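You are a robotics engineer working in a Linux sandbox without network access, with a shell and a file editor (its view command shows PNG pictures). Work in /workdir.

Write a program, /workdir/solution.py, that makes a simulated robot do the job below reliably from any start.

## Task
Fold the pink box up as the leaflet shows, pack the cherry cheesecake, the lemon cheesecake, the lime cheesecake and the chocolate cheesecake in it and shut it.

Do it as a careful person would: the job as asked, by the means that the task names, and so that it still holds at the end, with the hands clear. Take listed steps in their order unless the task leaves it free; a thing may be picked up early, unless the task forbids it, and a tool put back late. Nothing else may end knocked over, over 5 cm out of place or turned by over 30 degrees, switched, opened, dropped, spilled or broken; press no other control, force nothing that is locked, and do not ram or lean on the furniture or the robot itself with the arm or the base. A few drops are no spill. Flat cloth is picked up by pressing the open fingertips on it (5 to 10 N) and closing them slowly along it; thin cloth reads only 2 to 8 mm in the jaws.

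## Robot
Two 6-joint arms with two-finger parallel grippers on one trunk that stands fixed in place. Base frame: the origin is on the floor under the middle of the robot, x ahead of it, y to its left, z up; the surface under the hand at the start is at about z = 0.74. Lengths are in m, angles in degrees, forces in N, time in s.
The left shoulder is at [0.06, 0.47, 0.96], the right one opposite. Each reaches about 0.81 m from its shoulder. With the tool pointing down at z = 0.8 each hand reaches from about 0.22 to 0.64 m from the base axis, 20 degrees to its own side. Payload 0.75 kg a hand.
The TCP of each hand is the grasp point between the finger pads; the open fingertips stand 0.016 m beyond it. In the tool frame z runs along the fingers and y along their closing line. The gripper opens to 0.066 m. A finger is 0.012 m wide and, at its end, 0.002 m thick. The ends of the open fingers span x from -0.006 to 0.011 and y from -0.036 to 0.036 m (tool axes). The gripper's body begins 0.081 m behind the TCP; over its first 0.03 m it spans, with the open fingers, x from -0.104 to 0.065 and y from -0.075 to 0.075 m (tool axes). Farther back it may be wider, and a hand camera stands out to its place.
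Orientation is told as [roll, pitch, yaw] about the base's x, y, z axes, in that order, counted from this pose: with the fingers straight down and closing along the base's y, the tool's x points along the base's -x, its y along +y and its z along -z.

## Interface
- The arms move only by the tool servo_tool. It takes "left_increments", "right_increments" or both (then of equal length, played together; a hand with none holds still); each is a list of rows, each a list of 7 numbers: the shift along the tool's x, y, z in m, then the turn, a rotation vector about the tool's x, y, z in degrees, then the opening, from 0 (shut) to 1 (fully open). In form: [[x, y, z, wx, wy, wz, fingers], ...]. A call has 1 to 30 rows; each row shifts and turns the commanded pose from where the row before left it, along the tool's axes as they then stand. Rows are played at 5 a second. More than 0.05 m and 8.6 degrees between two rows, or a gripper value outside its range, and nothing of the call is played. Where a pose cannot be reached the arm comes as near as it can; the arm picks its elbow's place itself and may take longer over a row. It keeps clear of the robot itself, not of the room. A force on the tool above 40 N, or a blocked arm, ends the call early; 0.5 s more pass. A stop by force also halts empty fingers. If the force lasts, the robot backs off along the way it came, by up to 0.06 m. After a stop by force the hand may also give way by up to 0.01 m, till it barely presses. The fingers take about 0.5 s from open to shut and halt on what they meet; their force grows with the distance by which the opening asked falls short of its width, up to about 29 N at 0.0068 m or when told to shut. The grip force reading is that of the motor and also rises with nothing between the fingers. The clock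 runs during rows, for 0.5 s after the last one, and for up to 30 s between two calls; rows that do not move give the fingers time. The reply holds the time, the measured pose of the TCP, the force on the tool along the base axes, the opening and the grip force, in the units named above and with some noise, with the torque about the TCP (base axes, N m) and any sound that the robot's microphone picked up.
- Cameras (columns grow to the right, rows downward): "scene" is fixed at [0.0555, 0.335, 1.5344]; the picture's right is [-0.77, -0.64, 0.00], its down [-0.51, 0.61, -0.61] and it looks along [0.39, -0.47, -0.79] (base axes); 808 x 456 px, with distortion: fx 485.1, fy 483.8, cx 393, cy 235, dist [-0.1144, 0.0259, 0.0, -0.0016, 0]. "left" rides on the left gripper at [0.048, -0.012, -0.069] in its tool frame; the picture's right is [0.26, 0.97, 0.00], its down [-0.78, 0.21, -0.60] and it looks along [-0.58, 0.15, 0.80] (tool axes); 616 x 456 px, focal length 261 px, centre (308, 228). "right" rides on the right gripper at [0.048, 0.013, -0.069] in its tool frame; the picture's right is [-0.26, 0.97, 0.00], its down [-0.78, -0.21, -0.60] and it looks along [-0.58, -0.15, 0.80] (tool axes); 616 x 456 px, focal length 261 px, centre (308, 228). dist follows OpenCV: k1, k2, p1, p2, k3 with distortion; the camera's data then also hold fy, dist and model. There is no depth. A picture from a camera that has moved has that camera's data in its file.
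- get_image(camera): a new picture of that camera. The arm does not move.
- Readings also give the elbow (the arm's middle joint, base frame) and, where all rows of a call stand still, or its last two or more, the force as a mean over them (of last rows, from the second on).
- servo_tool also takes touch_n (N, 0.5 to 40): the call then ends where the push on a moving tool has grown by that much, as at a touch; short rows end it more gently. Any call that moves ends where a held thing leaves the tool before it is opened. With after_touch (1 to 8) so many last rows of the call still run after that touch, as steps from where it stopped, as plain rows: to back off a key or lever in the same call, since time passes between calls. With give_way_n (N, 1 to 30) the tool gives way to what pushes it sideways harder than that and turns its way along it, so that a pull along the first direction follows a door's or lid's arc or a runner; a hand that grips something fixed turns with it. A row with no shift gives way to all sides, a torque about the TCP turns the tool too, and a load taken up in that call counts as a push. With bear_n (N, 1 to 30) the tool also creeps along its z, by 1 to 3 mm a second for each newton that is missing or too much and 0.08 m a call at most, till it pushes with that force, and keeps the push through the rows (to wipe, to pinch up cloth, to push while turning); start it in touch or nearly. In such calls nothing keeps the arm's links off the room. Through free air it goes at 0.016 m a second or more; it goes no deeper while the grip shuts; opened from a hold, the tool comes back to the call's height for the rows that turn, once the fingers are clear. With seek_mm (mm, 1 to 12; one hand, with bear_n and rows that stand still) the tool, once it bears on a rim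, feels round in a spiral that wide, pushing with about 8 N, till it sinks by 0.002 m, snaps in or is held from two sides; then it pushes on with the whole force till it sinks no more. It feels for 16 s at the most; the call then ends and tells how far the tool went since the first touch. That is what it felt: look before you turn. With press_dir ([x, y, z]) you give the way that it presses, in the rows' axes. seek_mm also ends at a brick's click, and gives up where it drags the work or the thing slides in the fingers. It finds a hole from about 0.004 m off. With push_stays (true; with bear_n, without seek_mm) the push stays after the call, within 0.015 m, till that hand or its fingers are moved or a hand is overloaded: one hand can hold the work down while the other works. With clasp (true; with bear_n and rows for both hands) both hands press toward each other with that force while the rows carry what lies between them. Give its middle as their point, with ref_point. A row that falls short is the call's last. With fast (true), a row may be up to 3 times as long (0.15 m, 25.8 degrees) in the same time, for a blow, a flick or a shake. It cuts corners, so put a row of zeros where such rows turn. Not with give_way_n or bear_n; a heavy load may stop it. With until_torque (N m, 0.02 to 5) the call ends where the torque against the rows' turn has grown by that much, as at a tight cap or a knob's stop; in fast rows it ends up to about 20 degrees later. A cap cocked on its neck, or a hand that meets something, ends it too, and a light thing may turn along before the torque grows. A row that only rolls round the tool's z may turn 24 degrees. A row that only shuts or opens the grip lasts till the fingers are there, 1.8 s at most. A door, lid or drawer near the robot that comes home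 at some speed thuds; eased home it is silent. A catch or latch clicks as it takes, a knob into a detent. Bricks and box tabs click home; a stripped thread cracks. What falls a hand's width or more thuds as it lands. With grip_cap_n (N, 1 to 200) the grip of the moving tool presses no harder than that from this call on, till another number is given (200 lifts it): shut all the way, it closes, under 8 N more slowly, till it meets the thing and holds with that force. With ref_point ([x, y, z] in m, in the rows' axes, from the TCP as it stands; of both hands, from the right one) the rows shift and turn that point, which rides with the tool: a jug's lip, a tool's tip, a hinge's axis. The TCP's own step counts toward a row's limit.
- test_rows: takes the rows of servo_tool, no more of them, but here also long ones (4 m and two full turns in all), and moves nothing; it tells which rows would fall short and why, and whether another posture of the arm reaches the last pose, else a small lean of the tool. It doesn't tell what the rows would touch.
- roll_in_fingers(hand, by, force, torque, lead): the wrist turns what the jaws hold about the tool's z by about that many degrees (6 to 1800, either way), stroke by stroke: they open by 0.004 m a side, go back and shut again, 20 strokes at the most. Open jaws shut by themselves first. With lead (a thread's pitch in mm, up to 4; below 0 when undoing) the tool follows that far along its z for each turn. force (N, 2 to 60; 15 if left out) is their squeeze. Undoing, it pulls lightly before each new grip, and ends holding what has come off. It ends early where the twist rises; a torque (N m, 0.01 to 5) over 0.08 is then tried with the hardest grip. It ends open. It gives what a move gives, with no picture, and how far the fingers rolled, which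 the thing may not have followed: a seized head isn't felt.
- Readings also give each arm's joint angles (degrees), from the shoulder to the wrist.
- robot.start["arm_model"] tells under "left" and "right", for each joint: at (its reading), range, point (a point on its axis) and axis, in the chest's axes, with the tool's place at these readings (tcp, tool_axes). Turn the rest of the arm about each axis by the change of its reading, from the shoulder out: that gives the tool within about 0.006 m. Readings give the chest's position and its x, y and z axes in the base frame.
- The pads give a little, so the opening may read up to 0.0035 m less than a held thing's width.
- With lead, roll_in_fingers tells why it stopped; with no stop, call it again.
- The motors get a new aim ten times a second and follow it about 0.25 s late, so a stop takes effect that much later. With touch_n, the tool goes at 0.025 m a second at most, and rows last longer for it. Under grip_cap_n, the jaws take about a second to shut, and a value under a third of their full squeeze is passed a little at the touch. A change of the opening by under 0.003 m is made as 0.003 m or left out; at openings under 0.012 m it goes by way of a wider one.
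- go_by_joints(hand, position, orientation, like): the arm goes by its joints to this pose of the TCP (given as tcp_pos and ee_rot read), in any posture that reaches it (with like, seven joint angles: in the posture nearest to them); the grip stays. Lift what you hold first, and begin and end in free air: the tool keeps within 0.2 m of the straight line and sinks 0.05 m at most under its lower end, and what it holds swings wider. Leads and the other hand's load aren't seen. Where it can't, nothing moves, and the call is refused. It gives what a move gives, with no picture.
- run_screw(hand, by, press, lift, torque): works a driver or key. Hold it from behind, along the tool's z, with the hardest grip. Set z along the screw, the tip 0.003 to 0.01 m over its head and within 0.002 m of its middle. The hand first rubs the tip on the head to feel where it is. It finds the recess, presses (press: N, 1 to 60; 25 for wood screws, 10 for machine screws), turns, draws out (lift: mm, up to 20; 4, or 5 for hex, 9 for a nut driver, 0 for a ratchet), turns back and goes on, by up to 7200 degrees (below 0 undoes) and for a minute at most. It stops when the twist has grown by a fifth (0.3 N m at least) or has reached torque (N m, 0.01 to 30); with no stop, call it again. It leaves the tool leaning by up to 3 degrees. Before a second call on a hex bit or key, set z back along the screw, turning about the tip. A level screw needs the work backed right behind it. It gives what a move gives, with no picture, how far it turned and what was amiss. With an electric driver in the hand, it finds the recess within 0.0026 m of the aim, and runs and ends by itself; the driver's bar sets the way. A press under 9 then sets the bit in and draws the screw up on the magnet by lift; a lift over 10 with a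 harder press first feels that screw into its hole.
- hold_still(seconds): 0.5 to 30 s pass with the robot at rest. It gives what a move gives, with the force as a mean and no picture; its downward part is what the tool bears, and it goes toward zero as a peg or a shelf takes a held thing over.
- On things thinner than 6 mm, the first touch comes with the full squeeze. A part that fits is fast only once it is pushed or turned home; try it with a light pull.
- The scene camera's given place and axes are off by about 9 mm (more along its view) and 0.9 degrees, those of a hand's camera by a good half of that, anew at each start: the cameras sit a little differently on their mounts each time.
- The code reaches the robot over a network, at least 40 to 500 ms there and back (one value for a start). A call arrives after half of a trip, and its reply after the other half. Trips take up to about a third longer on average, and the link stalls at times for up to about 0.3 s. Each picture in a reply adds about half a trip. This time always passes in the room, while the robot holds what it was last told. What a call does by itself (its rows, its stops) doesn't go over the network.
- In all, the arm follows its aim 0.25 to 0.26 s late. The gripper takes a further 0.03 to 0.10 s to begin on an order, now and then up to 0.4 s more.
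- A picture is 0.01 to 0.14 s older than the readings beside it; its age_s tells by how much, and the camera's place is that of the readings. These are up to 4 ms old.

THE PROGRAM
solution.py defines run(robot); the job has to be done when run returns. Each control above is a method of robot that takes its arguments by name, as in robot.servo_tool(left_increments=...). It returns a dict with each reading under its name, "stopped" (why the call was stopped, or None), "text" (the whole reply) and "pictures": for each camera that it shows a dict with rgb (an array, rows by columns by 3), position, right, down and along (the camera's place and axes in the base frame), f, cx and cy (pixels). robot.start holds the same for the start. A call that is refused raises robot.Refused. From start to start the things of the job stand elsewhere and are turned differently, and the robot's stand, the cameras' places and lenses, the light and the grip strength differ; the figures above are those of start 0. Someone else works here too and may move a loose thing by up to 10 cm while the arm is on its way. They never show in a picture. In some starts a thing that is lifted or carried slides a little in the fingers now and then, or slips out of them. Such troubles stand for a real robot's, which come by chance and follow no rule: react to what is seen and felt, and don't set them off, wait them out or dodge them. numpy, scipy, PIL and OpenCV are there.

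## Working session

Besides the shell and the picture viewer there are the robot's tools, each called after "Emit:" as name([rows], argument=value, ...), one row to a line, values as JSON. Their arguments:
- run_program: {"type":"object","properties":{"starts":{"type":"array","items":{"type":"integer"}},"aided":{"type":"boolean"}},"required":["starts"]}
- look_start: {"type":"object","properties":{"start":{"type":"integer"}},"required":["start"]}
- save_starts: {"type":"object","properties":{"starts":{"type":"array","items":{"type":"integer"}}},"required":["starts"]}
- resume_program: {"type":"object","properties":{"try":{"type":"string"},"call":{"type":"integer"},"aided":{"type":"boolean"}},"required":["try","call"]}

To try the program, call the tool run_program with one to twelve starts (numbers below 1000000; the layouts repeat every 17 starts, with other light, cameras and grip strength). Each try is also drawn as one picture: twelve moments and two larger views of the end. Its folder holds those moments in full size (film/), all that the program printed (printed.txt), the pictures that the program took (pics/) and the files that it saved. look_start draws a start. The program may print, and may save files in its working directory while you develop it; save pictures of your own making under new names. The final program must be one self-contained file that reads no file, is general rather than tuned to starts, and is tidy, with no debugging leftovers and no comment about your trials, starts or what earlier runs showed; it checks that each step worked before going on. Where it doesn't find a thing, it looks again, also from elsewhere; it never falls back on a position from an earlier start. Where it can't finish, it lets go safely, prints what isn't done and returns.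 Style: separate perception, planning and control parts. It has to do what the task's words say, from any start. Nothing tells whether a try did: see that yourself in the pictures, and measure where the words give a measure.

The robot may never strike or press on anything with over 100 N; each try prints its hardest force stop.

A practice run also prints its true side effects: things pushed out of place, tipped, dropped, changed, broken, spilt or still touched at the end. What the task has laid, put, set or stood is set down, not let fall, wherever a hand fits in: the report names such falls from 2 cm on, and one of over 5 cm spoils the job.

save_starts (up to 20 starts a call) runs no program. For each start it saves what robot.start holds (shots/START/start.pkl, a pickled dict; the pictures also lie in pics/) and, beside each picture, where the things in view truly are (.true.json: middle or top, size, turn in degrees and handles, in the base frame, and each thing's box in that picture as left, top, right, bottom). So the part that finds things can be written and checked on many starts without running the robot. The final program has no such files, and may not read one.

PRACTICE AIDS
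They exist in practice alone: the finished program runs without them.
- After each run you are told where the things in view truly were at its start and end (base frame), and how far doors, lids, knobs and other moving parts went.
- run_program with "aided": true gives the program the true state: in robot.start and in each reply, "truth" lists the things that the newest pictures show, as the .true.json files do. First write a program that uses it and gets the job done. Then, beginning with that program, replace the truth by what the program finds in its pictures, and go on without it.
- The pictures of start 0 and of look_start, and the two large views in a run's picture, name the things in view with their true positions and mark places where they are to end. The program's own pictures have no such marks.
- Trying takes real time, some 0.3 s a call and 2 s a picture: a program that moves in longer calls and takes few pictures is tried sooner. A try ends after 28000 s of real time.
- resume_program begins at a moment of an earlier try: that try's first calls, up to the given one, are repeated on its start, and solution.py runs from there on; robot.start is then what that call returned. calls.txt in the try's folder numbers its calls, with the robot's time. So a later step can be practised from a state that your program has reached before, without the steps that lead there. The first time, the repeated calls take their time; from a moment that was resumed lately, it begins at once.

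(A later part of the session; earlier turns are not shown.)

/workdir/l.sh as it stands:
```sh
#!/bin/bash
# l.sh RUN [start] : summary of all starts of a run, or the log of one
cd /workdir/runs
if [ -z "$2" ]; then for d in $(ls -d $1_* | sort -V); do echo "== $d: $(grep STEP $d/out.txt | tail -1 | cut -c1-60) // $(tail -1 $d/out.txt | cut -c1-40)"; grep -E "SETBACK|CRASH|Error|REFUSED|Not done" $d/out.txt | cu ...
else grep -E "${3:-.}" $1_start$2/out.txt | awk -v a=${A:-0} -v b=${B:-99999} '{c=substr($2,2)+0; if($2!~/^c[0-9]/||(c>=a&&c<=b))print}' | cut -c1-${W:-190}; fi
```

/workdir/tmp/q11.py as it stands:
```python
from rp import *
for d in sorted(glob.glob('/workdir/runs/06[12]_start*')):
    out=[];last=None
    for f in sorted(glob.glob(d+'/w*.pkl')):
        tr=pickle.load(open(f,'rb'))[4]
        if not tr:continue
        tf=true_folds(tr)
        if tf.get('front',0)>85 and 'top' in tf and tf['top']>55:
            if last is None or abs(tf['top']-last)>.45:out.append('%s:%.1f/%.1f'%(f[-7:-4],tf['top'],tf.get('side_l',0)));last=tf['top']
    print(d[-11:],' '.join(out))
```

Emit:
run_program(starts=[111,114,44,35,38,41,42,36], aided=true)

```text
start 111: the program ran to its end; ended at 1229 s after 502 calls; force stops 0; side effects: none; picture: runs/066_start111/film.png
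truly, at the start (base frame, m): pink box middle [0.382, -0.115, 0.741], turned 165.0 degrees; cherry cheesecake middle [0.353, 0.173, 0.762], turned -108.0 degrees; pink box inside top [0.381, -0.117, 0.743], turned 165.0 degrees; lemon cheesecake middle [0.429, 0.148, 0.762], turned -58.0 degrees; lime cheesecake middle [0.505, 0.123, 0.762], turned -8.0 degrees; chocolate cheesecake middle [0.581, 0.098, 0.762], turned 42.0 degrees; pink box right side middle [0.279, -0.088, 0.741], turned to -0.0 degrees (shut 90.0, open 0.0); pink box right front ear middle [0.306, 0.013, 0.741], turned to -0.0 degrees (shut 90.0, open 0.0); cake board middle [0.467, 0.136, 0.745], turned -108.0 degrees; pink box inner wall middle [0.422, 0.039, 0.741], turned to 0.0 degrees (shut 90.0, open 0.0); pink box wall top middle [0.415, 0.012, 0.741], turned to -0.0 degrees (shut 90.0, open 0.0); pink box right back ear middle [0.253, -0.188, 0.741], turned to 0.0 degrees (shut 90.0, open 0.0); pink box front wall middle [0.408, -0.015, 0.741], turned to -0.0 degrees (shut 90.0, open 0.0); pink box back wall middle [0.356, -0.216, 0.741], turned to -0.0 degrees (shut 90.0, open 0.0); pink box left side middle [0.485, -0.142, 0.741], turned to -0.0 degrees (shut 90.0, open 0.0); pink box right lid wing middle [0.237, -0.29, 0.741], turned to 0.0 degrees (shut 90.0, open 0.0)
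truly, at the end (base frame, m): cake board middle [0.467, 0.136, 0.745], turned -108.0 degrees; pink box wall top middle [0.314, -0.019, 0.791], turned to 86.8 degrees (shut 90.0, open 0.0); pink box front wall middle [0.313, -0.016, 0.766], turned to 89.5 degrees (shut 90.0, open 0.0); pink box lid flap middle [0.314, -0.027, 0.772], turned to 86.3 degrees (shut 90.0, open 0.0); pink box inner wall middle [0.314, -0.023, 0.767], turned to 93.7 degrees (shut 90.0, open 0.0); pink box back wall middle [0.325, -0.175, 0.766], turned to 87.4 degrees (shut 90.0, open 0.0); pink box lid middle [0.32, -0.102, 0.791], turned to 91.9 degrees (shut 90.0, open 0.0); pink box left side middle [0.401, -0.089, 0.766], turned to 89.1 degrees (shut 90.0, open 0.0); pink box right lid wing middle [0.243, -0.104, 0.773], turned to 92.0 degrees (shut 90.0, open 0.0); pink box right side middle [0.238, -0.101, 0.766], turned to 89.2 degrees (shut 90.0, open 0.0); box leaflet middle [0.74, -0.263, 0.873], turned -98.0 degrees; cheesecloth middle [0.747, 0.196, 0.761], its own corners [[0.721, 0.182, 0.742], [0.703, 0.291, 0.765], [0.766, 0.219, 0.806], [0.818, 0.074, 0.741]], 23% lying open
truly, parts that move: pink box right side turns from 90 (shut) to 0 (open) degrees: -0 at the start, -0 to 138.1 on the way, 89.2 at the end; pink box right front ear turns from 90 (shut) to 0 (open) degrees: -0 at the start, -7.3 to 150.3 on the way, 89.6 at the end; pink box inner wall turns from 90 (shut) to 0 (open) degrees: 0 at the start, 0 to 132.2 on the way, 93.7 at the end; pink box wall top turns from 90 (shut) to 0 (open) degrees: -0 at the start, -0.3 to 86.9 on the way, 86.8 at the end; pink box right back ear turns from 90 (shut) to 0 (open) degrees: 0 at the start, -7.3 to 154.4 on the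 way, 89.4 at the end; pink box front wall turns from 90 (shut) to 0 (open) degrees: -0 at the start, -1.9 to 90.6 on the way, 89.5 at the end; pink box back wall turns from 90 (shut) to 0 (open) degrees: -0 at the start, -1.8 to 90.5 on the way, 87.4 at the end; pink box left side turns from 90 (shut) to 0 (open) degrees: -0 at the start, -0 to 135.5 on the way, 89.1 at the end

start 114: the program ran to its end; ended at 1277 s after 538 calls; force stops 0; side effects: none; picture: runs/066_start114/film.png
truly, at the start (base frame, m): pink box middle [0.522, -0.201, 0.741], turned 168.0 degrees; cherry cheesecake middle [0.381, 0.143, 0.762], turned -97.0 degrees; pink box inside top [0.521, -0.203, 0.743], turned 168.0 degrees; lemon cheesecake middle [0.46, 0.134, 0.762], turned -47.0 degrees; lime cheesecake middle [0.54, 0.125, 0.762], turned 3.0 degrees; chocolate cheesecake middle [0.619, 0.116, 0.762], turned 53.0 degrees; pink box right side middle [0.418, -0.18, 0.741], turned to -0.0 degrees (shut 90.0, open 0.0); cake board middle [0.5, 0.13, 0.745], turned -97.0 degrees; pink box right back ear middle [0.397, -0.281, 0.741], turned to 0.0 degrees (shut 90.0, open 0.0); pink box right front ear middle [0.439, -0.077, 0.741], turned to -0.0 degrees (shut 90.0, open 0.0); pink box back wall middle [0.501, -0.303, 0.741], turned to -0.0 degrees (shut 90.0, open 0.0); pink box front wall middle [0.543, -0.1, 0.741], turned to -0.0 degrees (shut 90.0, open 0.0); pink box wall top middle [0.548, -0.072, 0.741], turned to -0.0 degrees (shut 90.0, open 0.0); pink box right lid wing middle [0.387, -0.383, 0.741], turned to 0.0 degrees (shut 90.0, open 0.0); pink box inner wall middle [0.554, -0.045, 0.741], turned to 0.0 degrees (shut 90.0, open 0.0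); pink box lid middle [0.481, -0.399, 0.741], turned to 0.0 degrees (shut 90.0, open 0.0)
truly, at the end (base frame, m): pink box wall top middle [0.324, 0.047, 0.791], turned to 86.3 degrees (shut 90.0, open 0.0); pink box front wall middle [0.324, 0.051, 0.766], turned to 89.5 degrees (shut 90.0, open 0.0); pink box lid flap middle [0.325, 0.04, 0.772], turned to 86.1 degrees (shut 90.0, open 0.0); pink box inner wall middle [0.324, 0.044, 0.767], turned to 94.2 degrees (shut 90.0, open 0.0); cake board middle [0.5, 0.13, 0.745], turned -97.0 degrees; pink box lid middle [0.327, -0.036, 0.791], turned to 92.2 degrees (shut 90.0, open 0.0); pink box left side middle [0.408, -0.026, 0.766], turned to 89.6 degrees (shut 90.0, open 0.0); pink box right lid wing middle [0.25, -0.035, 0.772], turned to 91.3 degrees (shut 90.0, open 0.0); pink box right side middle [0.245, -0.031, 0.766], turned to 89.7 degrees (shut 90.0, open 0.0); pink box back wall middle [0.329, -0.109, 0.766], turned to 87.4 degrees (shut 90.0, open 0.0)
truly, parts that move: pink box right side turns from 90 (shut) to 0 (open) degrees: -0 at the start, -0 to 137.1 on the way, 89.7 at the end; pink box right back ear turns from 90 (shut) to 0 (open) degrees: 0 at the start, -5.4 to 154.1 on the way, 89.4 at the end; pink box right front ear turns from 90 (shut) to 0 (open) degrees: -0 at the start, -5.4 to 150.3 on the way, 89.6 at the end; pink box back wall turns from 90 (shut) to 0 (open) degrees: -0 at the start, -2.4 to 90.5 on the way, 87.4 at the end; pink box front wall turns from 90 (shut) to 0 (open) degrees: -0 at the start, -0.7 to 90.6 on the way, 89.5 at the end; pink box wall top turns from 90 (shut) to 0 (open) degrees: -0 at the start, -0.4 to 86.6 on the way, 86.3 at the end; pink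 box right lid wing turns from 90 (shut) to 0 (open) degrees: 0 at the start, -0.3 to 156.1 on the way, 91.3 at the end; pink box inner wall turns from 90 (shut) to 0 (open) degrees: 0 at the start, 0 to 136.8 on the way, 94.2 at the end

start 44: the program ran to its end; ended at 1420 s after 618 calls; force stops 1, the hardest at 40 N; side effects: none; picture: runs/066_start44/film.png
truly, at the start (base frame, m): pink box middle [0.397, -0.239, 0.741], turned 168.0 degrees; cherry cheesecake middle [0.517, 0.116, 0.762], turned 114.0 degrees; pink box inside top [0.397, -0.241, 0.743], turned 168.0 degrees; lemon cheesecake middle [0.443, 0.084, 0.762], turned 164.0 degrees; lime cheesecake middle [0.37, 0.051, 0.762], turned -146.0 degrees; chocolate cheesecake middle [0.297, 0.019, 0.762], turned -96.0 degrees; cake board middle [0.407, 0.068, 0.745], turned 114.0 degrees; pink box left back ear middle [0.479, -0.362, 0.741], turned to 0.0 degrees (shut 90.0, open 0.0); pink box left side middle [0.501, -0.261, 0.741], turned to -0.0 degrees (shut 90.0, open 0.0); pink box back wall middle [0.375, -0.341, 0.741], turned to -0.0 degrees (shut 90.0, open 0.0); pink box left lid wing middle [0.448, -0.46, 0.741], turned to 0.0 degrees (shut 90.0, open 0.0); pink box lid middle [0.355, -0.437, 0.741], turned to 0.0 degrees (shut 90.0, open 0.0); pink box inner wall middle [0.43, -0.083, 0.741], turned to 0.0 degrees (shut 90.0, open 0.0); pink box right front ear middle [0.315, -0.114, 0.741], turned to -0.0 degrees (shut 90.0, open 0.0); box leaflet middle [0.707, -0.361, 0.873], turned -81.0 degrees; pink box left front ear middle [0.523, -0.159, 0.741], turned to -0.0 degrees (shut 90.0, open 0.0)
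truly, at the end (base frame, m): cake board middle [0.406, 0.069, 0.745], turned 113.0 degrees; pink box wall top middle [0.314, -0.039, 0.791], turned to 87.3 degrees (shut 90.0, open 0.0); pink box front wall middle [0.313, -0.036, 0.766], turned to 89.5 degrees (shut 90.0, open 0.0); pink box back wall middle [0.342, -0.193, 0.766], turned to 87.6 degrees (shut 90.0, open 0.0); pink box inner wall middle [0.315, -0.043, 0.767], turned to 93.0 degrees (shut 90.0, open 0.0); pink box lid flap middle [0.315, -0.047, 0.771], turned to 86.4 degrees (shut 90.0, open 0.0); pink box lid middle [0.329, -0.121, 0.791], turned to 92.1 degrees (shut 90.0, open 0.0); pink box left side middle [0.408, -0.1, 0.766], turned to 89.2 degrees (shut 90.0, open 0.0); pink box right lid wing middle [0.253, -0.131, 0.772], turned to 92.4 degrees (shut 90.0, open 0.0); box leaflet middle [0.707, -0.361, 0.873], turned -81.0 degrees; pink box right side middle [0.247, -0.129, 0.766], turned to 89.2 degrees (shut 90.0, open 0.0); cheesecloth middle [0.697, 0.095, 0.761], its own corners [[0.671, 0.082, 0.742], [0.653, 0.19, 0.765], [0.717, 0.118, 0.806], [0.768, -0.026, 0.741]], 23% lying open
truly, parts that move: pink box left back ear turns from 90 (shut) to 0 (open) degrees: 0 at the start, -6.2 to 153.5 on the way, 89.4 at the end; pink box left side turns from 90 (shut) to 0 (open) degrees: -0 at the start, -0 to 137.5 on the way, 89.2 at the end; pink box back wall turns from 90 (shut) to 0 (open) degrees: -0 at the start, -2.3 to 90.5 on the way, 87.6 at the end; pink box left lid wing turns from 90 (shut) to 0 (open) degrees: 0 at the start, 0 to 156.5 on the way, 93.4 at the end; pink box lid turns from 90 (shut) to 0 (open) degrees: 0 at the start, -1.2 to 92.1 on the way, 92.1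 at the end; pink box inner wall turns from 90 (shut) to 0 (open) degrees: 0 at the start, 0 to 132.5 on the way, 93 at the end; pink box right front ear turns from 90 (shut) to 0 (open) degrees: -0 at the start, -5.9 to 151.7 on the way, 89.6 at the end; pink box left front ear turns from 90 (shut) to 0 (open) degrees: -0 at the start, -6.3 to 144.2 on the way, 89.6 at the end

start 35: the program ran to its end; ended at 1619 s after 638 calls; force stops 0; side effects: mini cake1 broken; picture: runs/066_start35/film.png
truly, at the start (base frame, m): pink box middle [0.435, -0.234, 0.741], turned 168.0 degrees; cherry cheesecake middle [0.36, 0.087, 0.762], turned -92.0 degrees; pink box inside top [0.435, -0.236, 0.743], turned 168.0 degrees; lemon cheesecake middle [0.44, 0.085, 0.762], turned -42.0 degrees; lime cheesecake middle [0.52, 0.082, 0.762], turned 8.0 degrees; chocolate cheesecake middle [0.6, 0.079, 0.762], turned 58.0 degrees; cake board middle [0.48, 0.083, 0.745], turned -92.0 degrees; pink box back wall middle [0.414, -0.336, 0.741], turned to -0.0 degrees (shut 90.0, open 0.0); pink box right side middle [0.331, -0.212, 0.741], turned to -0.0 degrees (shut 90.0, open 0.0); pink box right back ear middle [0.31, -0.313, 0.741], turned to 0.0 degrees (shut 90.0, open 0.0); pink box left side middle [0.539, -0.256, 0.741], turned to -0.0 degrees (shut 90.0, open 0.0); pink box front wall middle [0.456, -0.132, 0.741], turned to -0.0 degrees (shut 90.0, open 0.0); pink box left back ear middle [0.518, -0.357, 0.741], turned to 0.0 degrees (shut 90.0, open 0.0); pink box wall top middle [0.462, -0.105, 0.741], turned to -0.0 degrees (shut 90.0, open 0.0); pink box right front ear middle [0.353, -0.11, 0.741], turned to -0.0 degrees (shut 90.0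, open 0.0); pink box left front ear middle [0.56, -0.153, 0.741], turned to -0.0 degrees (shut 90.0, open 0.0)
truly, at the end (base frame, m): cake board middle [0.48, 0.083, 0.745], turned -92.0 degrees; pink box wall top middle [0.325, -0.017, 0.791], turned to 86.5 degrees (shut 90.0, open 0.0); pink box front wall middle [0.325, -0.013, 0.766], turned to 89.5 degrees (shut 90.0, open 0.0); pink box inner wall middle [0.326, -0.02, 0.767], turned to 94.0 degrees (shut 90.0, open 0.0); pink box lid flap middle [0.326, -0.024, 0.771], turned to 86.0 degrees (shut 90.0, open 0.0); pink box back wall middle [0.335, -0.172, 0.766], turned to 87.4 degrees (shut 90.0, open 0.0); pink box lid middle [0.33, -0.1, 0.791], turned to 92.3 degrees (shut 90.0, open 0.0); pink box left side middle [0.412, -0.087, 0.766], turned to 89.2 degrees (shut 90.0, open 0.0); pink box right lid wing middle [0.254, -0.101, 0.772], turned to 93.0 degrees (shut 90.0, open 0.0); pink box right side middle [0.248, -0.097, 0.766], turned to 89.2 degrees (shut 90.0, open 0.0); box leaflet middle [0.757, -0.297, 0.873], turned -96.0 degrees; cheesecloth middle [0.747, 0.145, 0.761], its own corners [[0.721, 0.132, 0.742], [0.703, 0.24, 0.765], [0.767, 0.168, 0.806], [0.818, 0.024, 0.741]], 23% lying open
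truly, parts that move: pink box back wall turns from 90 (shut) to 0 (open) degrees: -0 at the start, -2.3 to 90.5 on the way, 87.4 at the end; pink box right side turns from 90 (shut) to 0 (open) degrees: -0 at the start, -0 to 137.1 on the way, 89.2 at the end; pink box right back ear turns from 90 (shut) to 0 (open) degrees: 0 at the start, -5.2 to 154 on the way, 89.4 at the end; pink box left side turns from 90 (shut) to 0 (open) degrees: -0 at the start, -0 to 135.9 on the way, 89.2 at the end; pink box front wall turns from 90 (shut) to 0 (open) degrees: -0 at the start, -1.6 to 90.6 on the way, 89.5 at the end; pink box left back ear turns from 90 (shut) to 0 (open) degrees: 0 at the start, -2.8 to 154 on the way, 89.4 at the end; pink box wall top turns from 90 (shut) to 0 (open) degrees: -0 at the start, -0.4 to 86.5 on the way, 86.5 at the end; pink box right front ear turns from 90 (shut) to 0 (open) degrees: -0 at the start, -5.2 to 149.9 on the way, 89.6 at the end

start 38: the program ran to its end; ended at 1443 s after 560 calls; force stops 0; side effects: none; picture: runs/066_start38/film.png
truly, at the start (base frame, m): pink box middle [0.416, -0.178, 0.741], turned -168.0 degrees; cherry cheesecake middle [0.618, 0.057, 0.762], turned 82.0 degrees; pink box inside top [0.417, -0.18, 0.743], turned -168.0 degrees; lemon cheesecake middle [0.539, 0.069, 0.762], turned 132.0 degrees; lime cheesecake middle [0.459, 0.08, 0.762], turned -178.0 degrees; chocolate cheesecake middle [0.38, 0.091, 0.762], turned -128.0 degrees; pink box right side middle [0.313, -0.2, 0.741], turned to -0.0 degrees (shut 90.0, open 0.0); cake board middle [0.499, 0.074, 0.745], turned 82.0 degrees; pink box right back ear middle [0.334, -0.301, 0.741], turned to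 0.0 degrees (shut 90.0, open 0.0); pink box back wall middle [0.438, -0.279, 0.741], turned to -0.0 degrees (shut 90.0, open 0.0); pink box inner wall middle [0.383, -0.022, 0.741], turned to 0.0 degrees (shut 90.0, open 0.0); pink box right front ear middle [0.291, -0.097, 0.741], turned to -0.0 degrees (shut 90.0, open 0.0); pink box front wall middle [0.395, -0.076, 0.741], turned to -0.0 degrees (shut 90.0, open 0.0); pink box wall top middle [0.389, -0.049, 0.741], turned to -0.0 degrees (shut 90.0, open 0.0); pink box left side middle [0.52, -0.156, 0.741], turned to -0.0 degrees (shut 90.0, open 0.0); pink box right lid wing middle [0.365, -0.399, 0.741], turned to 0.0 degrees (shut 90.0, open 0.0)
truly, at the end (base frame, m): pink box middle [0.327, -0.094, 0.741], turned -175.0 degrees; pink box wall top middle [0.321, -0.018, 0.791], turned to 86.9 degrees (shut 90.0, open 0.0); cake board middle [0.498, 0.074, 0.745], turned 82.0 degrees; pink box front wall middle [0.32, -0.015, 0.766], turned to 89.5 degrees (shut 90.0, open 0.0); pink box lid flap middle [0.321, -0.026, 0.773], turned to 86.5 degrees (shut 90.0, open 0.0); pink box inner wall middle [0.321, -0.021, 0.767], turned to 93.6 degrees (shut 90.0, open 0.0); pink box back wall middle [0.334, -0.174, 0.766], turned to 87.4 degrees (shut 90.0, open 0.0); pink box lid middle [0.328, -0.101, 0.792], turned to 91.7 degrees (shut 90.0, open 0.0); pink box left side middle [0.409, -0.087, 0.766], turned to 89.1 degrees (shut 90.0, open 0.0); pink box right lid wing middle [0.252, -0.104, 0.773], turned to 92.8 degrees (shut 90.0, open 0.0); box leaflet middle [0.72, -0.347, 0.873], turned -103.0 degrees; pink box right side middle [0.246, -0.101, 0.766], turned to 89.1 degrees (shut 90.0, open 0.0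); cheesecloth middle [0.747, 0.146, 0.761], its own corners [[0.721, 0.132, 0.742], [0.703, 0.241, 0.765], [0.766, 0.169, 0.806], [0.818, 0.024, 0.741]], 23% lying open
truly, parts that move: pink box right side turns from 90 (shut) to 0 (open) degrees: -0 at the start, -0 to 136.3 on the way, 89.1 at the end; pink box right back ear turns from 90 (shut) to 0 (open) degrees: 0 at the start, -3.7 to 154.2 on the way, 89.4 at the end; pink box back wall turns from 90 (shut) to 0 (open) degrees: -0 at the start, -2.3 to 90.5 on the way, 87.4 at the end; pink box inner wall turns from 90 (shut) to 0 (open) degrees: 0 at the start, 0 to 123.9 on the way, 93.6 at the end; pink box right front ear turns from 90 (shut) to 0 (open) degrees: -0 at the start, -3.7 to 150.4 on the way, 89.6 at the end; pink box front wall turns from 90 (shut) to 0 (open) degrees: -0 at the start, -1.3 to 90.7 on the way, 89.5 at the end; pink box wall top turns from 90 (shut) to 0 (open) degrees: -0 at the start, -0.4 to 86.9 on the way, 86.9 at the end; pink box left side turns from 90 (shut) to 0 (open) degrees: -0 at the start, -0 to 134 on the way, 89.1 at the end

start 41: the program ran to its end; ended at 1395 s after 558 calls; force stops 0; side effects: none; picture: runs/066_start41/film.png
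truly, at the start (base frame, m): pink box middle [0.418, -0.184, 0.741], turned 168.0 degrees; cherry cheesecake middle [0.28, 0.096, 0.762], turned -80.0 degrees; pink box inside top [0.418, -0.186, 0.743], turned 168.0 degrees; lemon cheesecake middle [0.359, 0.109, 0.762], turned -30.0 degrees; lime cheesecake middle [0.438, 0.123, 0.762], turned 20.0 degrees; chocolate cheesecake middle [0.517, 0.136, 0.762], turned 70.0 degrees; cake board middle [0.398, 0.116, 0.745], turned -80.0 degrees; pink box right side middle [0.315, -0.162, 0.741], turned to -0.0 degrees (shut 90.0, open 0.0); pink box right front ear middle [0.337, -0.059, 0.741], turned to -0.0 degrees (shut 90.0, open 0.0); pink box inner wall middle [0.452, -0.029, 0.741], turned to 0.0 degrees (shut 90.0, open 0.0); pink box right back ear middle [0.293, -0.263, 0.741], turned to 0.0 degrees (shut 90.0, open 0.0); pink box wall top middle [0.446, -0.056, 0.741], turned to -0.0 degrees (shut 90.0, open 0.0); pink box front wall middle [0.44, -0.083, 0.741], turned to -0.0 degrees (shut 90.0, open 0.0); pink box back wall middle [0.396, -0.286, 0.741], turned to -0.0 degrees (shut 90.0, open 0.0); pink box right lid wing middle [0.281, -0.365, 0.741], turned to 0.0 degrees (shut 90.0, open 0.0); pink box left side middle [0.522, -0.207, 0.741], turned to -0.0 degrees (shut 90.0, open 0.0)
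truly, at the end (base frame, m): cake board middle [0.398, 0.116, 0.745], turned -80.0 degrees; pink box wall top middle [0.325, -0.016, 0.791], turned to 87.2 degrees (shut 90.0, open 0.0); pink box front wall middle [0.324, -0.012, 0.766], turned to 89.5 degrees (shut 90.0, open 0.0); pink box lid flap middle [0.325, -0.023, 0.772], turned to 86.4 degrees (shut 90.0, open 0.0); pink box inner wall middle [0.325, -0.019, 0.767], turned to 93.3 degrees (shut 90.0, open 0.0); pink box back wall middle [0.333, -0.172, 0.766], turned to 87.4 degrees (shut 90.0, open 0.0); pink box lid middle [0.329, -0.099, 0.791], turned to 91.8 degrees (shut 90.0, open 0.0); pink box left side middle [0.41, -0.087, 0.766], turned to 89.4 degrees (shut 90.0, open 0.0); pink box right side middle [0.247, -0.096, 0.766], turned to 89.4 degrees (shut 90.0, open 0.0); box leaflet middle [0.702, -0.244, 0.873], turned -111.0 degrees; cheesecloth middle [0.697, 0.195, 0.761], its own corners [[0.671, 0.182, 0.742], [0.653, 0.29, 0.765], [0.717, 0.218, 0.806], [0.768, 0.074, 0.741]], 23% lying open
truly, parts that move: pink box right side turns from 90 (shut) to 0 (open) degrees: -0 at the start, -0 to 138.5 on the way, 89.4 at the end; pink box right front ear turns from 90 (shut) to 0 (open) degrees: -0 at the start, -8.1 to 150.8 on the way, 89.6 at the end; pink box inner wall turns from 90 (shut) to 0 (open) degrees: 0 at the start, 0 to 135.6 on the way, 93.3 at the end; pink box right back ear turns from 90 (shut) to 0 (open) degrees: 0 at the start, -8.1 to 155 on the way, 89.4 at the end; pink box wall top turns from 90 (shut) to 0 (open) degrees: -0 at the start, -0.3 to 87.4 on the way, 87.2 at the end; pink box front wall turns from 90 (shut) to 0 (open) degrees: -0 at the start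, -1.1 to 90.6 on the way, 89.5 at the end; pink box back wall turns from 90 (shut) to 0 (open) degrees: -0 at the start, -2 to 90.5 on the way, 87.4 at the end; pink box right lid wing turns from 90 (shut) to 0 (open) degrees: 0 at the start, 0 to 154.6 on the way, 91.6 at the end

start 42: the program ran to its end; ended at 1351 s after 537 calls; force stops 0; side effects: none; picture: runs/066_start42/film.png
truly, at the start (base frame, m): pink box middle [0.498, -0.206, 0.741], turned -166.0 degrees; cherry cheesecake middle [0.324, 0.104, 0.762], turned -92.0 degrees; pink box inside top [0.498, -0.207, 0.743], turned -166.0 degrees; lemon cheesecake middle [0.404, 0.1, 0.762], turned -42.0 degrees; lime cheesecake middle [0.484, 0.097, 0.762], turned 8.0 degrees; chocolate cheesecake middle [0.564, 0.093, 0.762], turned 58.0 degrees; cake board middle [0.444, 0.098, 0.745], turned -92.0 degrees; pink box right front ear middle [0.37, -0.129, 0.741], turned to -0.0 degrees (shut 90.0, open 0.0); pink box right side middle [0.395, -0.231, 0.741], turned to -0.0 degrees (shut 90.0, open 0.0); pink box inner wall middle [0.46, -0.051, 0.741], turned to 0.0 degrees (shut 90.0, open 0.0); pink box front wall middle [0.473, -0.105, 0.741], turned to -0.0 degrees (shut 90.0, open 0.0); pink box wall top middle [0.466, -0.078, 0.741], turned to -0.0 degrees (shut 90.0, open 0.0); pink box right back ear middle [0.419, -0.331, 0.741], turned to 0.0 degrees (shut 90.0, open 0.0); pink box back wall middle [0.522, -0.306, 0.741], turned to -0.0 degrees (shut 90.0, open 0.0); pink box left front ear middle [0.576, -0.078, 0.741], turned to -0.0 degrees (shut 90.0, open 0.0); pink box left side middle [0.601, -0.18, 0.741], turned to -0.0 degrees (shut 90.0, open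 0.0)
truly, at the end (base frame, m): pink box middle [0.322, -0.094, 0.741], turned -177.0 degrees; cake board middle [0.444, 0.098, 0.745], turned -92.0 degrees; pink box wall top middle [0.318, -0.018, 0.791], turned to 86.4 degrees (shut 90.0, open 0.0); pink box front wall middle [0.318, -0.015, 0.766], turned to 89.5 degrees (shut 90.0, open 0.0); pink box lid flap middle [0.318, -0.026, 0.773], turned to 86.5 degrees (shut 90.0, open 0.0); pink box inner wall middle [0.318, -0.021, 0.767], turned to 94.0 degrees (shut 90.0, open 0.0); pink box back wall middle [0.327, -0.174, 0.766], turned to 87.4 degrees (shut 90.0, open 0.0); pink box lid middle [0.323, -0.101, 0.792], turned to 91.8 degrees (shut 90.0, open 0.0); pink box left side middle [0.404, -0.089, 0.766], turned to 89.2 degrees (shut 90.0, open 0.0); pink box right lid wing middle [0.246, -0.102, 0.773], turned to 92.6 degrees (shut 90.0, open 0.0); pink box right side middle [0.241, -0.099, 0.766], turned to 89.2 degrees (shut 90.0, open 0.0); cheesecloth middle [0.747, 0.145, 0.761], its own corners [[0.721, 0.132, 0.742], [0.703, 0.24, 0.765], [0.767, 0.168, 0.806], [0.818, 0.024, 0.741]], 23% lying open; box leaflet middle [0.785, -0.21, 0.873], turned -83.0 degrees
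truly, parts that move: pink box right front ear turns from 90 (shut) to 0 (open) degrees: -0 at the start, -4.8 to 150.3 on the way, 89.6 at the end; pink box right side turns from 90 (shut) to 0 (open) degrees: -0 at the start, -0 to 136.8 on the way, 89.2 at the end; pink box inner wall turns from 90 (shut) to 0 (open) degrees: 0 at the start, 0 to 133.2 on the way, 94 at the end; pink box front wall turns from 90 (shut) to 0 (open) degrees: -0 at the start, -0.3 to 90.6 on the way, 89.5 at the end; pink box wall top turns from 90 (shut) to 0 (open) degrees: -0 at the start, -0.4 to 86.7 on the way, 86.4 at the end; pink box right back ear turns from 90 (shut) to 0 (open) degrees: 0 at the start, -0.7 to 156.6 on the way, 89.4 at the end; pink box back wall turns from 90 (shut) to 0 (open) degrees: -0 at the start, -1.7 to 90.5 on the way, 87.4 at the end; pink box left front ear turns from 90 (shut) to 0 (open) degrees: -0 at the start, -5.5 to 144 on the way, 89.6 at the end

start 36: the program ran to its end; ended at 1281 s after 520 calls; force stops 0; side effects: none; picture: runs/066_start36/film.png
truly, at the start (base frame, m): pink box middle [0.412, -0.209, 0.741], turned 155.0 degrees; cherry cheesecake middle [0.296, 0.044, 0.762], turned -84.0 degrees; pink box inside top [0.412, -0.21, 0.743], turned 155.0 degrees; lemon cheesecake middle [0.375, 0.053, 0.762], turned -34.0 degrees; lime cheesecake middle [0.455, 0.061, 0.762], turned 16.0 degrees; chocolate cheesecake middle [0.534, 0.07, 0.762], turned 66.0 degrees; cake board middle [0.415, 0.057, 0.745], turned -84.0 degrees; pink box right front ear middle [0.361, -0.068, 0.741], turned to -0.0 degrees (shut 90.0, open 0.0); pink box right side middle [0.316, -0.163, 0.741], turned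 to -0.0 degrees (shut 90.0, open 0.0); pink box right back ear middle [0.273, -0.257, 0.741], turned to 0.0 degrees (shut 90.0, open 0.0); pink box back wall middle [0.368, -0.302, 0.741], turned to -0.0 degrees (shut 90.0, open 0.0); pink box inner wall middle [0.48, -0.065, 0.741], turned to 0.0 degrees (shut 90.0, open 0.0); pink box wall top middle [0.469, -0.09, 0.741], turned to -0.0 degrees (shut 90.0, open 0.0); pink box front wall middle [0.457, -0.115, 0.741], turned to -0.0 degrees (shut 90.0, open 0.0); pink box left side middle [0.509, -0.254, 0.741], turned to -0.0 degrees (shut 90.0, open 0.0); pink box left back ear middle [0.464, -0.347, 0.741], turned to 0.0 degrees (shut 90.0, open 0.0)
truly, at the end (base frame, m): pink box middle [0.305, -0.11, 0.741], turned -178.0 degrees; cake board middle [0.415, 0.057, 0.745], turned -84.0 degrees; pink box wall top middle [0.302, -0.034, 0.791], turned to 89.1 degrees (shut 90.0, open 0.0); pink box front wall middle [0.302, -0.031, 0.766], turned to 89.5 degrees (shut 90.0, open 0.0); pink box inner wall middle [0.302, -0.037, 0.766], turned to 91.4 degrees (shut 90.0, open 0.0); pink box lid flap middle [0.302, -0.042, 0.771], turned to 85.9 degrees (shut 90.0, open 0.0); pink box back wall middle [0.308, -0.19, 0.766], turned to 87.4 degrees (shut 90.0, open 0.0); pink box lid middle [0.305, -0.117, 0.791], turned to 92.4 degrees (shut 90.0, open 0.0); pink box left side middle [0.387, -0.107, 0.766], turned to 89.2 degrees (shut 90.0, open 0.0); pink box right lid wing middle [0.229, -0.117, 0.772], turned to 92.2 degrees (shut 90.0, open 0.0); pink box right side middle [0.223, -0.113, 0.766], turned to 89.2 degrees (shut 90.0, open 0.0); cheesecloth middle [0.697, 0.095, 0.761], its own corners [[0.671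, 0.082, 0.742], [0.653, 0.19, 0.765], [0.716, 0.119, 0.806], [0.768, -0.026, 0.741]], 23% lying open; box leaflet middle [0.775, -0.284, 0.873], turned -83.0 degrees
truly, parts that move: pink box right front ear turns from 90 (shut) to 0 (open) degrees: -0 at the start, -4.3 to 150.4 on the way, 89.6 at the end; pink box right side turns from 90 (shut) to 0 (open) degrees: -0 at the start, -0 to 136.6 on the way, 89.2 at the end; pink box right back ear turns from 90 (shut) to 0 (open) degrees: 0 at the start, -4.3 to 154.1 on the way, 89.4 at the end; pink box back wall turns from 90 (shut) to 0 (open) degrees: -0 at the start, -2.5 to 90.5 on the way, 87.4 at the end; pink box inner wall turns from 90 (shut) to 0 (open) degrees: 0 at the start, -0.4 to 105.6 on the way, 91.4 at the end; pink box wall top turns from 90 (shut) to 0 (open) degrees: -0 at the start, -0.3 to 89.1 on the way, 89.1 at the end; pink box front wall turns from 90 (shut) to 0 (open) degrees: -0 at the start, -2.2 to 90.5 on the way, 89.5 at the end; pink box left side turns from 90 (shut) to 0 (open) degrees: -0 at the start, -0 to 139.3 on the way, 89.2 at the end
```

```bash
cd /workdir; cp src/final.py tmp/final_066.py; for d in runs/066_start*; do echo "== $d"; grep -E "SETBACK|FAKE|CRASH|REFUSED|Not done" $d/out.txt | cut -c1-170; done; cd tmp; sed -i 's/06\[12\]_start/066_start/' q11.py; python3 q11.py
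```

```text
== runs/066_start111
 856 c325 SETBACK fold the wings and the flap : the front wall is not between the fingers @ fold_wings:2471 bring_box:2137 slide_by_front:2182 grip_front:2178 grasp:1888
1119 c465 SETBACK shut the box : FAKE before tuck @ shut:2632
1119 c465 PRINT shut the box: FAKE before tuck
== runs/066_start114
 414 c157 SETBACK fold the four ears : the box is not as it was last seen @ fold_ears:2313 pin:2079 aim:2004 glance:1997
1128 c487 SETBACK shut the box : FAKE mid tuck @ shut:2632 tuck:2608
1128 c487 PRINT shut the box: FAKE mid tuck
1166 c500 SETBACK shut the box : the box is not as it was last seen @ shut:2632 tuck:2601 aim:2004 glance:1997
== runs/066_start35
 156 c63 FAKE shift 39 mm at 342 deg
 160 c65 SETBACK raise the two sides : the box has moved @ raise_sides:2285 crease_up:2274 pinch:2206 glance:1999
 347 c129 FAKE shift 80 mm at 152 deg
 351 c131 SETBACK raise the two sides : the box is not as it was last seen @ raise_sides:2285 crease_up:2274 pinch:2206 glance:1997
 536 c192 FAKE shift 32 mm at 198 deg
 539 c194 SETBACK fold the four ears : the box has moved @ fold_ears:2313 pin:2079 aim:2004 glance:1999
 680 c248 FAKE shift 77 mm at 119 deg
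 685 c250 SETBACK raise the front wall : the box is not as it was last seen @ raise_front:2326 crease_up:2274 pinch:2206 glance:1997
 887 c335 FAKE shift 38 mm at 163 deg
1158 c425 FAKE shift 75 mm at 94 deg
1164 c427 SETBACK pack the cherry cheesecake : the box is not as it was last seen @ pack:2503 bring_box:2137 slide_by_front:2182 grip_front:2177 aim:2004 glance:1997
1210 c446 FAKE cake shift
1214 c448 SETBACK pack the cherry cheesecake : the cake is not where it was seen @ pack:2515 take_cake:2532
1352 c521 FAKE cake shift
1357 c523 SETBACK pack the lime cheesecake : the cake is not where it was seen @ pack:2515 take_cake:2532
1368 c529 FAKE shift 89 mm at 175 deg
1372 c531 SETBACK pack the lime cheesecake : the box is not as it was last seen @ pack:2506 press_front:2381 aim:2004 glance:1997
1501 c600 FAKE shift 47 mm at 195 deg
== runs/066_start36
== runs/066_start38
 175 c68 FAKE shift 79 mm at 107 deg
 179 c70 SETBACK raise the two sides : the box is not as it was last seen @ raise_sides:2285 crease_up:2274 pinch:2206 glance:1997
 340 c129 FAKE shift 41 mm at 262 deg
 357 c135 SETBACK fold the four ears : the box is not as it was last seen @ fold_ears:2314 twist:2291 aim:2004 glance:1997
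 548 c199 FAKE shift 69 mm at 99 deg
 550 c201 SETBACK raise the front wall : the box is not as it was last seen @ raise_front:2326 crease_up:2273 bring_box:2139 slide_by_side:2163 aim:2004 glance:1997
 730 c276 FAKE shift 70 mm at 156 deg
 737 c277 REFUSED go_by_joints was refused: it found no way there; nothing moved
 878 c329 FAKE shift 88 mm at 228 deg
 884 c331 SETBACK fold the wings and the flap : the box is not as it was last seen @ fold_wings:2472 pin:2079 aim:2004 glance:1997
1049 c385 FAKE shift 51 mm at 67 deg
1054 c387 SETBACK pack the cherry cheesecake : the box is not as it was last seen @ pack:2503 bring_box:2137 slide_by_front:2182 grip_front:2177 aim:2004 glance:1997
1286 c511 FAKE shift 77 mm at 321 deg
1317 c519 SETBACK shut the box : the box is not as it was last seen @ shut:2632 tuck:2601 aim:2004 glance:1997
== runs/066_start41
 970 c359 FAKE cake shift
 974 c361 SETBACK pack the cherry cheesecake : the cake is not where it was seen @ pack:2515 take_cake:2532
1095 c425 FAKE cake shift
1099 c427 SETBACK pack the lime cheesecake : the cake is not where it was seen @ pack:2515 take_cake:2532
1153 c452 FAKE drop
1164 c456 SETBACK pack the lime cheesecake : the cake slipped from the fingers @ pack:2516 place_cake:2550
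== runs/066_start42
== runs/066_start44
 221 c95 SETBACK raise the two sides : stopped in row 5 (right hand): the force on the tool passed its limit at 40 N (the readings are from after the stop); the commanded
1162 c491 FAKE drop
1168 c493 SETBACK pack the lemon cheesecake : the left hand cannot reach [0.4  0.02 0.88] @ pack:2516 place_cake:2547 travel:1908 move:1869 path:1833 joints:1434
66_start111 258:79.6/88.8 269:81.5/89.0 289:78.7/88.9 329:77.0/0.0 340:75.7/88.8 364:74.5/88.7 376:85.0/89.1 499:86.8/89.1
66_start114 262:78.5/90.2 283:82.2/90.1 311:79.2/90.1 362:77.4/89.8 377:85.2/89.8 535:86.3/89.6
066_start35 345:80.1/88.8 368:78.5/88.8 387:75.5/88.8 446:81.5/0.0 463:79.9/88.9 475:84.8/89.1 635:86.5/89.2
066_start36 297:81.8/88.8 310:86.8/89.1 328:86.2/89.1 339:85.5/89.1 384:84.4/89.0 396:87.7/89.2 517:89.1/89.2
066_start38 286:79.2/88.8 299:80.0/88.8 309:78.8/88.8 329:76.3/88.8 402:75.1/88.6 416:85.7/89.1 556:86.9/89.1
066_start41 258:78.8/89.9 271:82.4/89.9 288:79.2/89.8 338:77.5/89.6 353:86.0/89.6 555:87.2/89.4
066_start42 310:78.6/88.9 323:82.0/89.0 340:79.1/89.0 390:77.4/88.8 405:85.2/89.1 534:86.4/89.2
066_start44 326:80.6/89.0 339:81.9/89.0 349:79.9/89.0 368:77.4/89.0 381:76.2/89.0 420:74.8/88.8 446:73.7/88.8 461:86.1/89.1 615:87.3/89.2
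```

```bash
cd /workdir; A=258 B=272 W=170 ./l.sh 066 111 "press_front|probe"; A=320 B=378 W=170 ./l.sh 066 111 "press_front|probe|grip_front|SETB|station"; A=286 B=300 W=170 ./l.sh 066 38 "press_front|probe"
```

```text
 686 c259     m roll_front.press_front.travel l tip [3 -73 90] err [3 0 -0] F [3 -7 0] w65.9 sq0
 686 c260   see press_front.aim.glance l ok 194/197 s0.000 c3851 0.3s E[365 -119 186] sR90 sL90 bR91 bL90 fR90 fL90 F90 T77 I102 | T[360 -123 186]
 688 c261     m roll_front.press_front.approach l tip [2 -73 59] err [2 0 -2] F [0 -2 2] w65.9 sq0
 689 c262     m roll_front.press_front.approach l tip [-0 -73 62] err [-0 -0 1] F [-4 9 -1] w65.9 sq0
 692 c263     m roll_front.press_front l tip [-0 -74 53] err [-0 -1 1] F [0 -0 27] w65.9 sq0
 692 c264       probe sR89 sL89 bR89 bL89 fR90 F90 T82 I98
 710 c266     m roll_front.press_front l tip [-1 -73 99] err [-1 -0 -1] F [-0 0 -3] w65.9 sq0
 710 c267       probe sR89 sL89 bR89 bL89 fR90 F90 T82 I98
 847 c320   see slide_by_front.grip_front.inspect l ok 241/257 s0.000 c2231 0.3s E[367 -125 187] sR90 sL90 bR91 bL91 fR90 fL90 wR94 wL95 F90 T76 I102 B40 L3 | T[362 -128 
 852 c321     m slide_by_front.grip_front.travel l tip [1 -75 77] err [1 1 -0] F [3 -8 0] w35.9 sq0
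 852 c322   see grip_front.aim.glance l ok 8/14 s0.000 c4192 0.1s E[367 -125 187] sR90 sL90 bR91 bL91 fR90 fL90 wR94 wL95 F90 T76 I102 B40 L3 | T[362 -128 187] OFF P-6 B3
 854 c323     m slide_by_front.grip_front.approach l tip [1 -75 21] err [1 1 -1] F [1 -3 1] w35.9 sq0
 856 c324     m grip_front.grasp.set_jaws l tip [1 -75 21] err [1 1 -1] F [1 -3 1] w17.9 sq0
 856 c325       probe sR89 sL89 bR90 bL90 F90 T79 I100 B36 P-6
 856 c325 SETBACK fold the wings and the flap : the front wall is not between the fingers @ fold_wings:2471 bring_box:2137 slide_by_front:2182 grip_front:2178 grasp:1888
 864 c329   station ('wings',) [325 -118 192] 13 2.8s
 870 c331   see slide_by_front.grip_front.inspect l ok 241/261 s0.000 c2251 0.4s E[367 -126 187] sR90 sL90 bR92 bL91 fR90 fL90 wR94 wL95 F90 T76 I102 B40 L3 | T[362 -129 
 875 c332     m slide_by_front.grip_front.travel l tip [-0 -75 78] err [-0 1 1] F [3 -8 -0] w35.9 sq0
 875 c333   see grip_front.aim.glance l ok 8/11 s0.000 c4146 0.1s E[367 -126 187] sR90 sL90 bR92 bL91 fR90 fL90 wR94 wL95 F90 T76 I102 B40 L3 | T[362 -129 187] OFF P-6 B3
 878 c334     m slide_by_front.grip_front.approach l tip [-1 -75 21] err [-1 0 -1] F [1 -1 1] w35.9 sq0
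 881 c335     m grip_front.grasp.set_jaws l tip [0 -76 18] err [0 -1 -4] F [1 -3 2] w9.7 sq5
 881 c336       probe sR89 sL89 bR90 bL89 F90 T77 I103 B36 P-6
 925 c353   station ('pack',) [325 -95 183] 19 0.1s
 928 c355   see slide_by_front.grip_front.inspect l ok 231/255 s0.000 c2046 0.3s E[326 -118 192] sR89 sL90 bR91 bL90 fR90 fL90 wR94 wL96 F90 T75 I102 B22 L5 P55 | T[321 -
 933 c356     m slide_by_front.grip_front.travel l tip [0 -75 80] err [0 1 3] F [1 -7 0] w35.9 sq0
 933 c357   see grip_front.aim.glance l ok 10/11 s0.000 c4007 0.2s E[326 -118 192] sR89 sL90 bR91 bL90 fR90 fL90 wR94 wL96 F90 T75 I102 B22 L5 P55 | T[321 -120 192] OFF B
 935 c358     m slide_by_front.grip_front.approach l tip [-0 -75 22] err [-0 1 0] F [-0 -0 1] w35.9 sq0
 939 c359     m grip_front.grasp.set_jaws l tip [0 -75 22] err [0 0 -0] F [-0 -0 5] w9.7 sq6
 939 c360       probe sR89 sL89 bR90 bL89 F90 T76 I105 B18 P56
 952 c367     m pack.press_front.travel l tip [1 -73 91] err [1 -0 1] F [2 -6 0] w65.9 sq0
 952 c368   see press_front.aim.glance l ok 157/171 s0.000 c4533 0.2s E[325 -96 183] sR89 sL89 bR91 bL90 fR90 fL90 wR94 wL95 F89 T75 I102 B21 L6 P55 | T[320 -98 183]
 954 c369     m pack.press_front.approach l tip [0 -73 60] err [0 0 -1] F [-0 2 2] w65.9 sq0
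 957 c370     m pack.press_front l tip [1 -73 54] err [1 0 2] F [-1 1 25] w65.5 sq0
 957 c371       probe sR89 sL89 bR90 bL89 F90 T80 I100 B18 P56
 970 c373     m pack.press_front l tip [-1 -72 102] err [-1 1 2] F [-1 -1 -3] w65.9 sq0
 970 c374       probe sR89 sL89 bR90 bL89 F89 T85 I94 B18 P56
 768 c287     m roll_front.press_front.travel l tip [1 -73 89] err [1 0 -1] F [5 -10 -0] w66.1 sq0
 768 c288   see press_front.aim.glance l ok 185/197 s0.000 c3609 0.3s E[371 -124 182] sR90 sL90 bR91 bL91 fR90 fL84 F90 T76 I102 | T[374 -121 183] OFF T79 fL90
 771 c289     m roll_front.press_front.approach l tip [2 -72 59] err [2 1 -2] F [5 -9 1] w66.1 sq0
 772 c290     m roll_front.press_front.approach l tip [1 -72 60] err [1 1 -1] F [-5 10 -2] w66.1 sq0
 773 c291     m roll_front.press_front.approach l tip [1 -74 61] err [1 -1 0] F [-7 11 -1] w66.1 sq0
 774 c292     m roll_front.press_front.approach l tip [-1 -73 65] err [-1 0 4] F [1 -2 2] w66.1 sq0
 777 c293     m roll_front.press_front l tip [-1 -73 53] err [-1 -0 1] F [-3 4 33] w65.9 sq0
 777 c294       probe sR89 sL89 bR89 bL89 fR90 F91 T80 I99
 796 c296     m roll_front.press_front l tip [-1 -73 101] err [-1 0 1] F [0 -1 -3] w66.1 sq0
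 796 c297       probe sR89 sL89 bR89 bL89 fR90 F90 T80 I99
```

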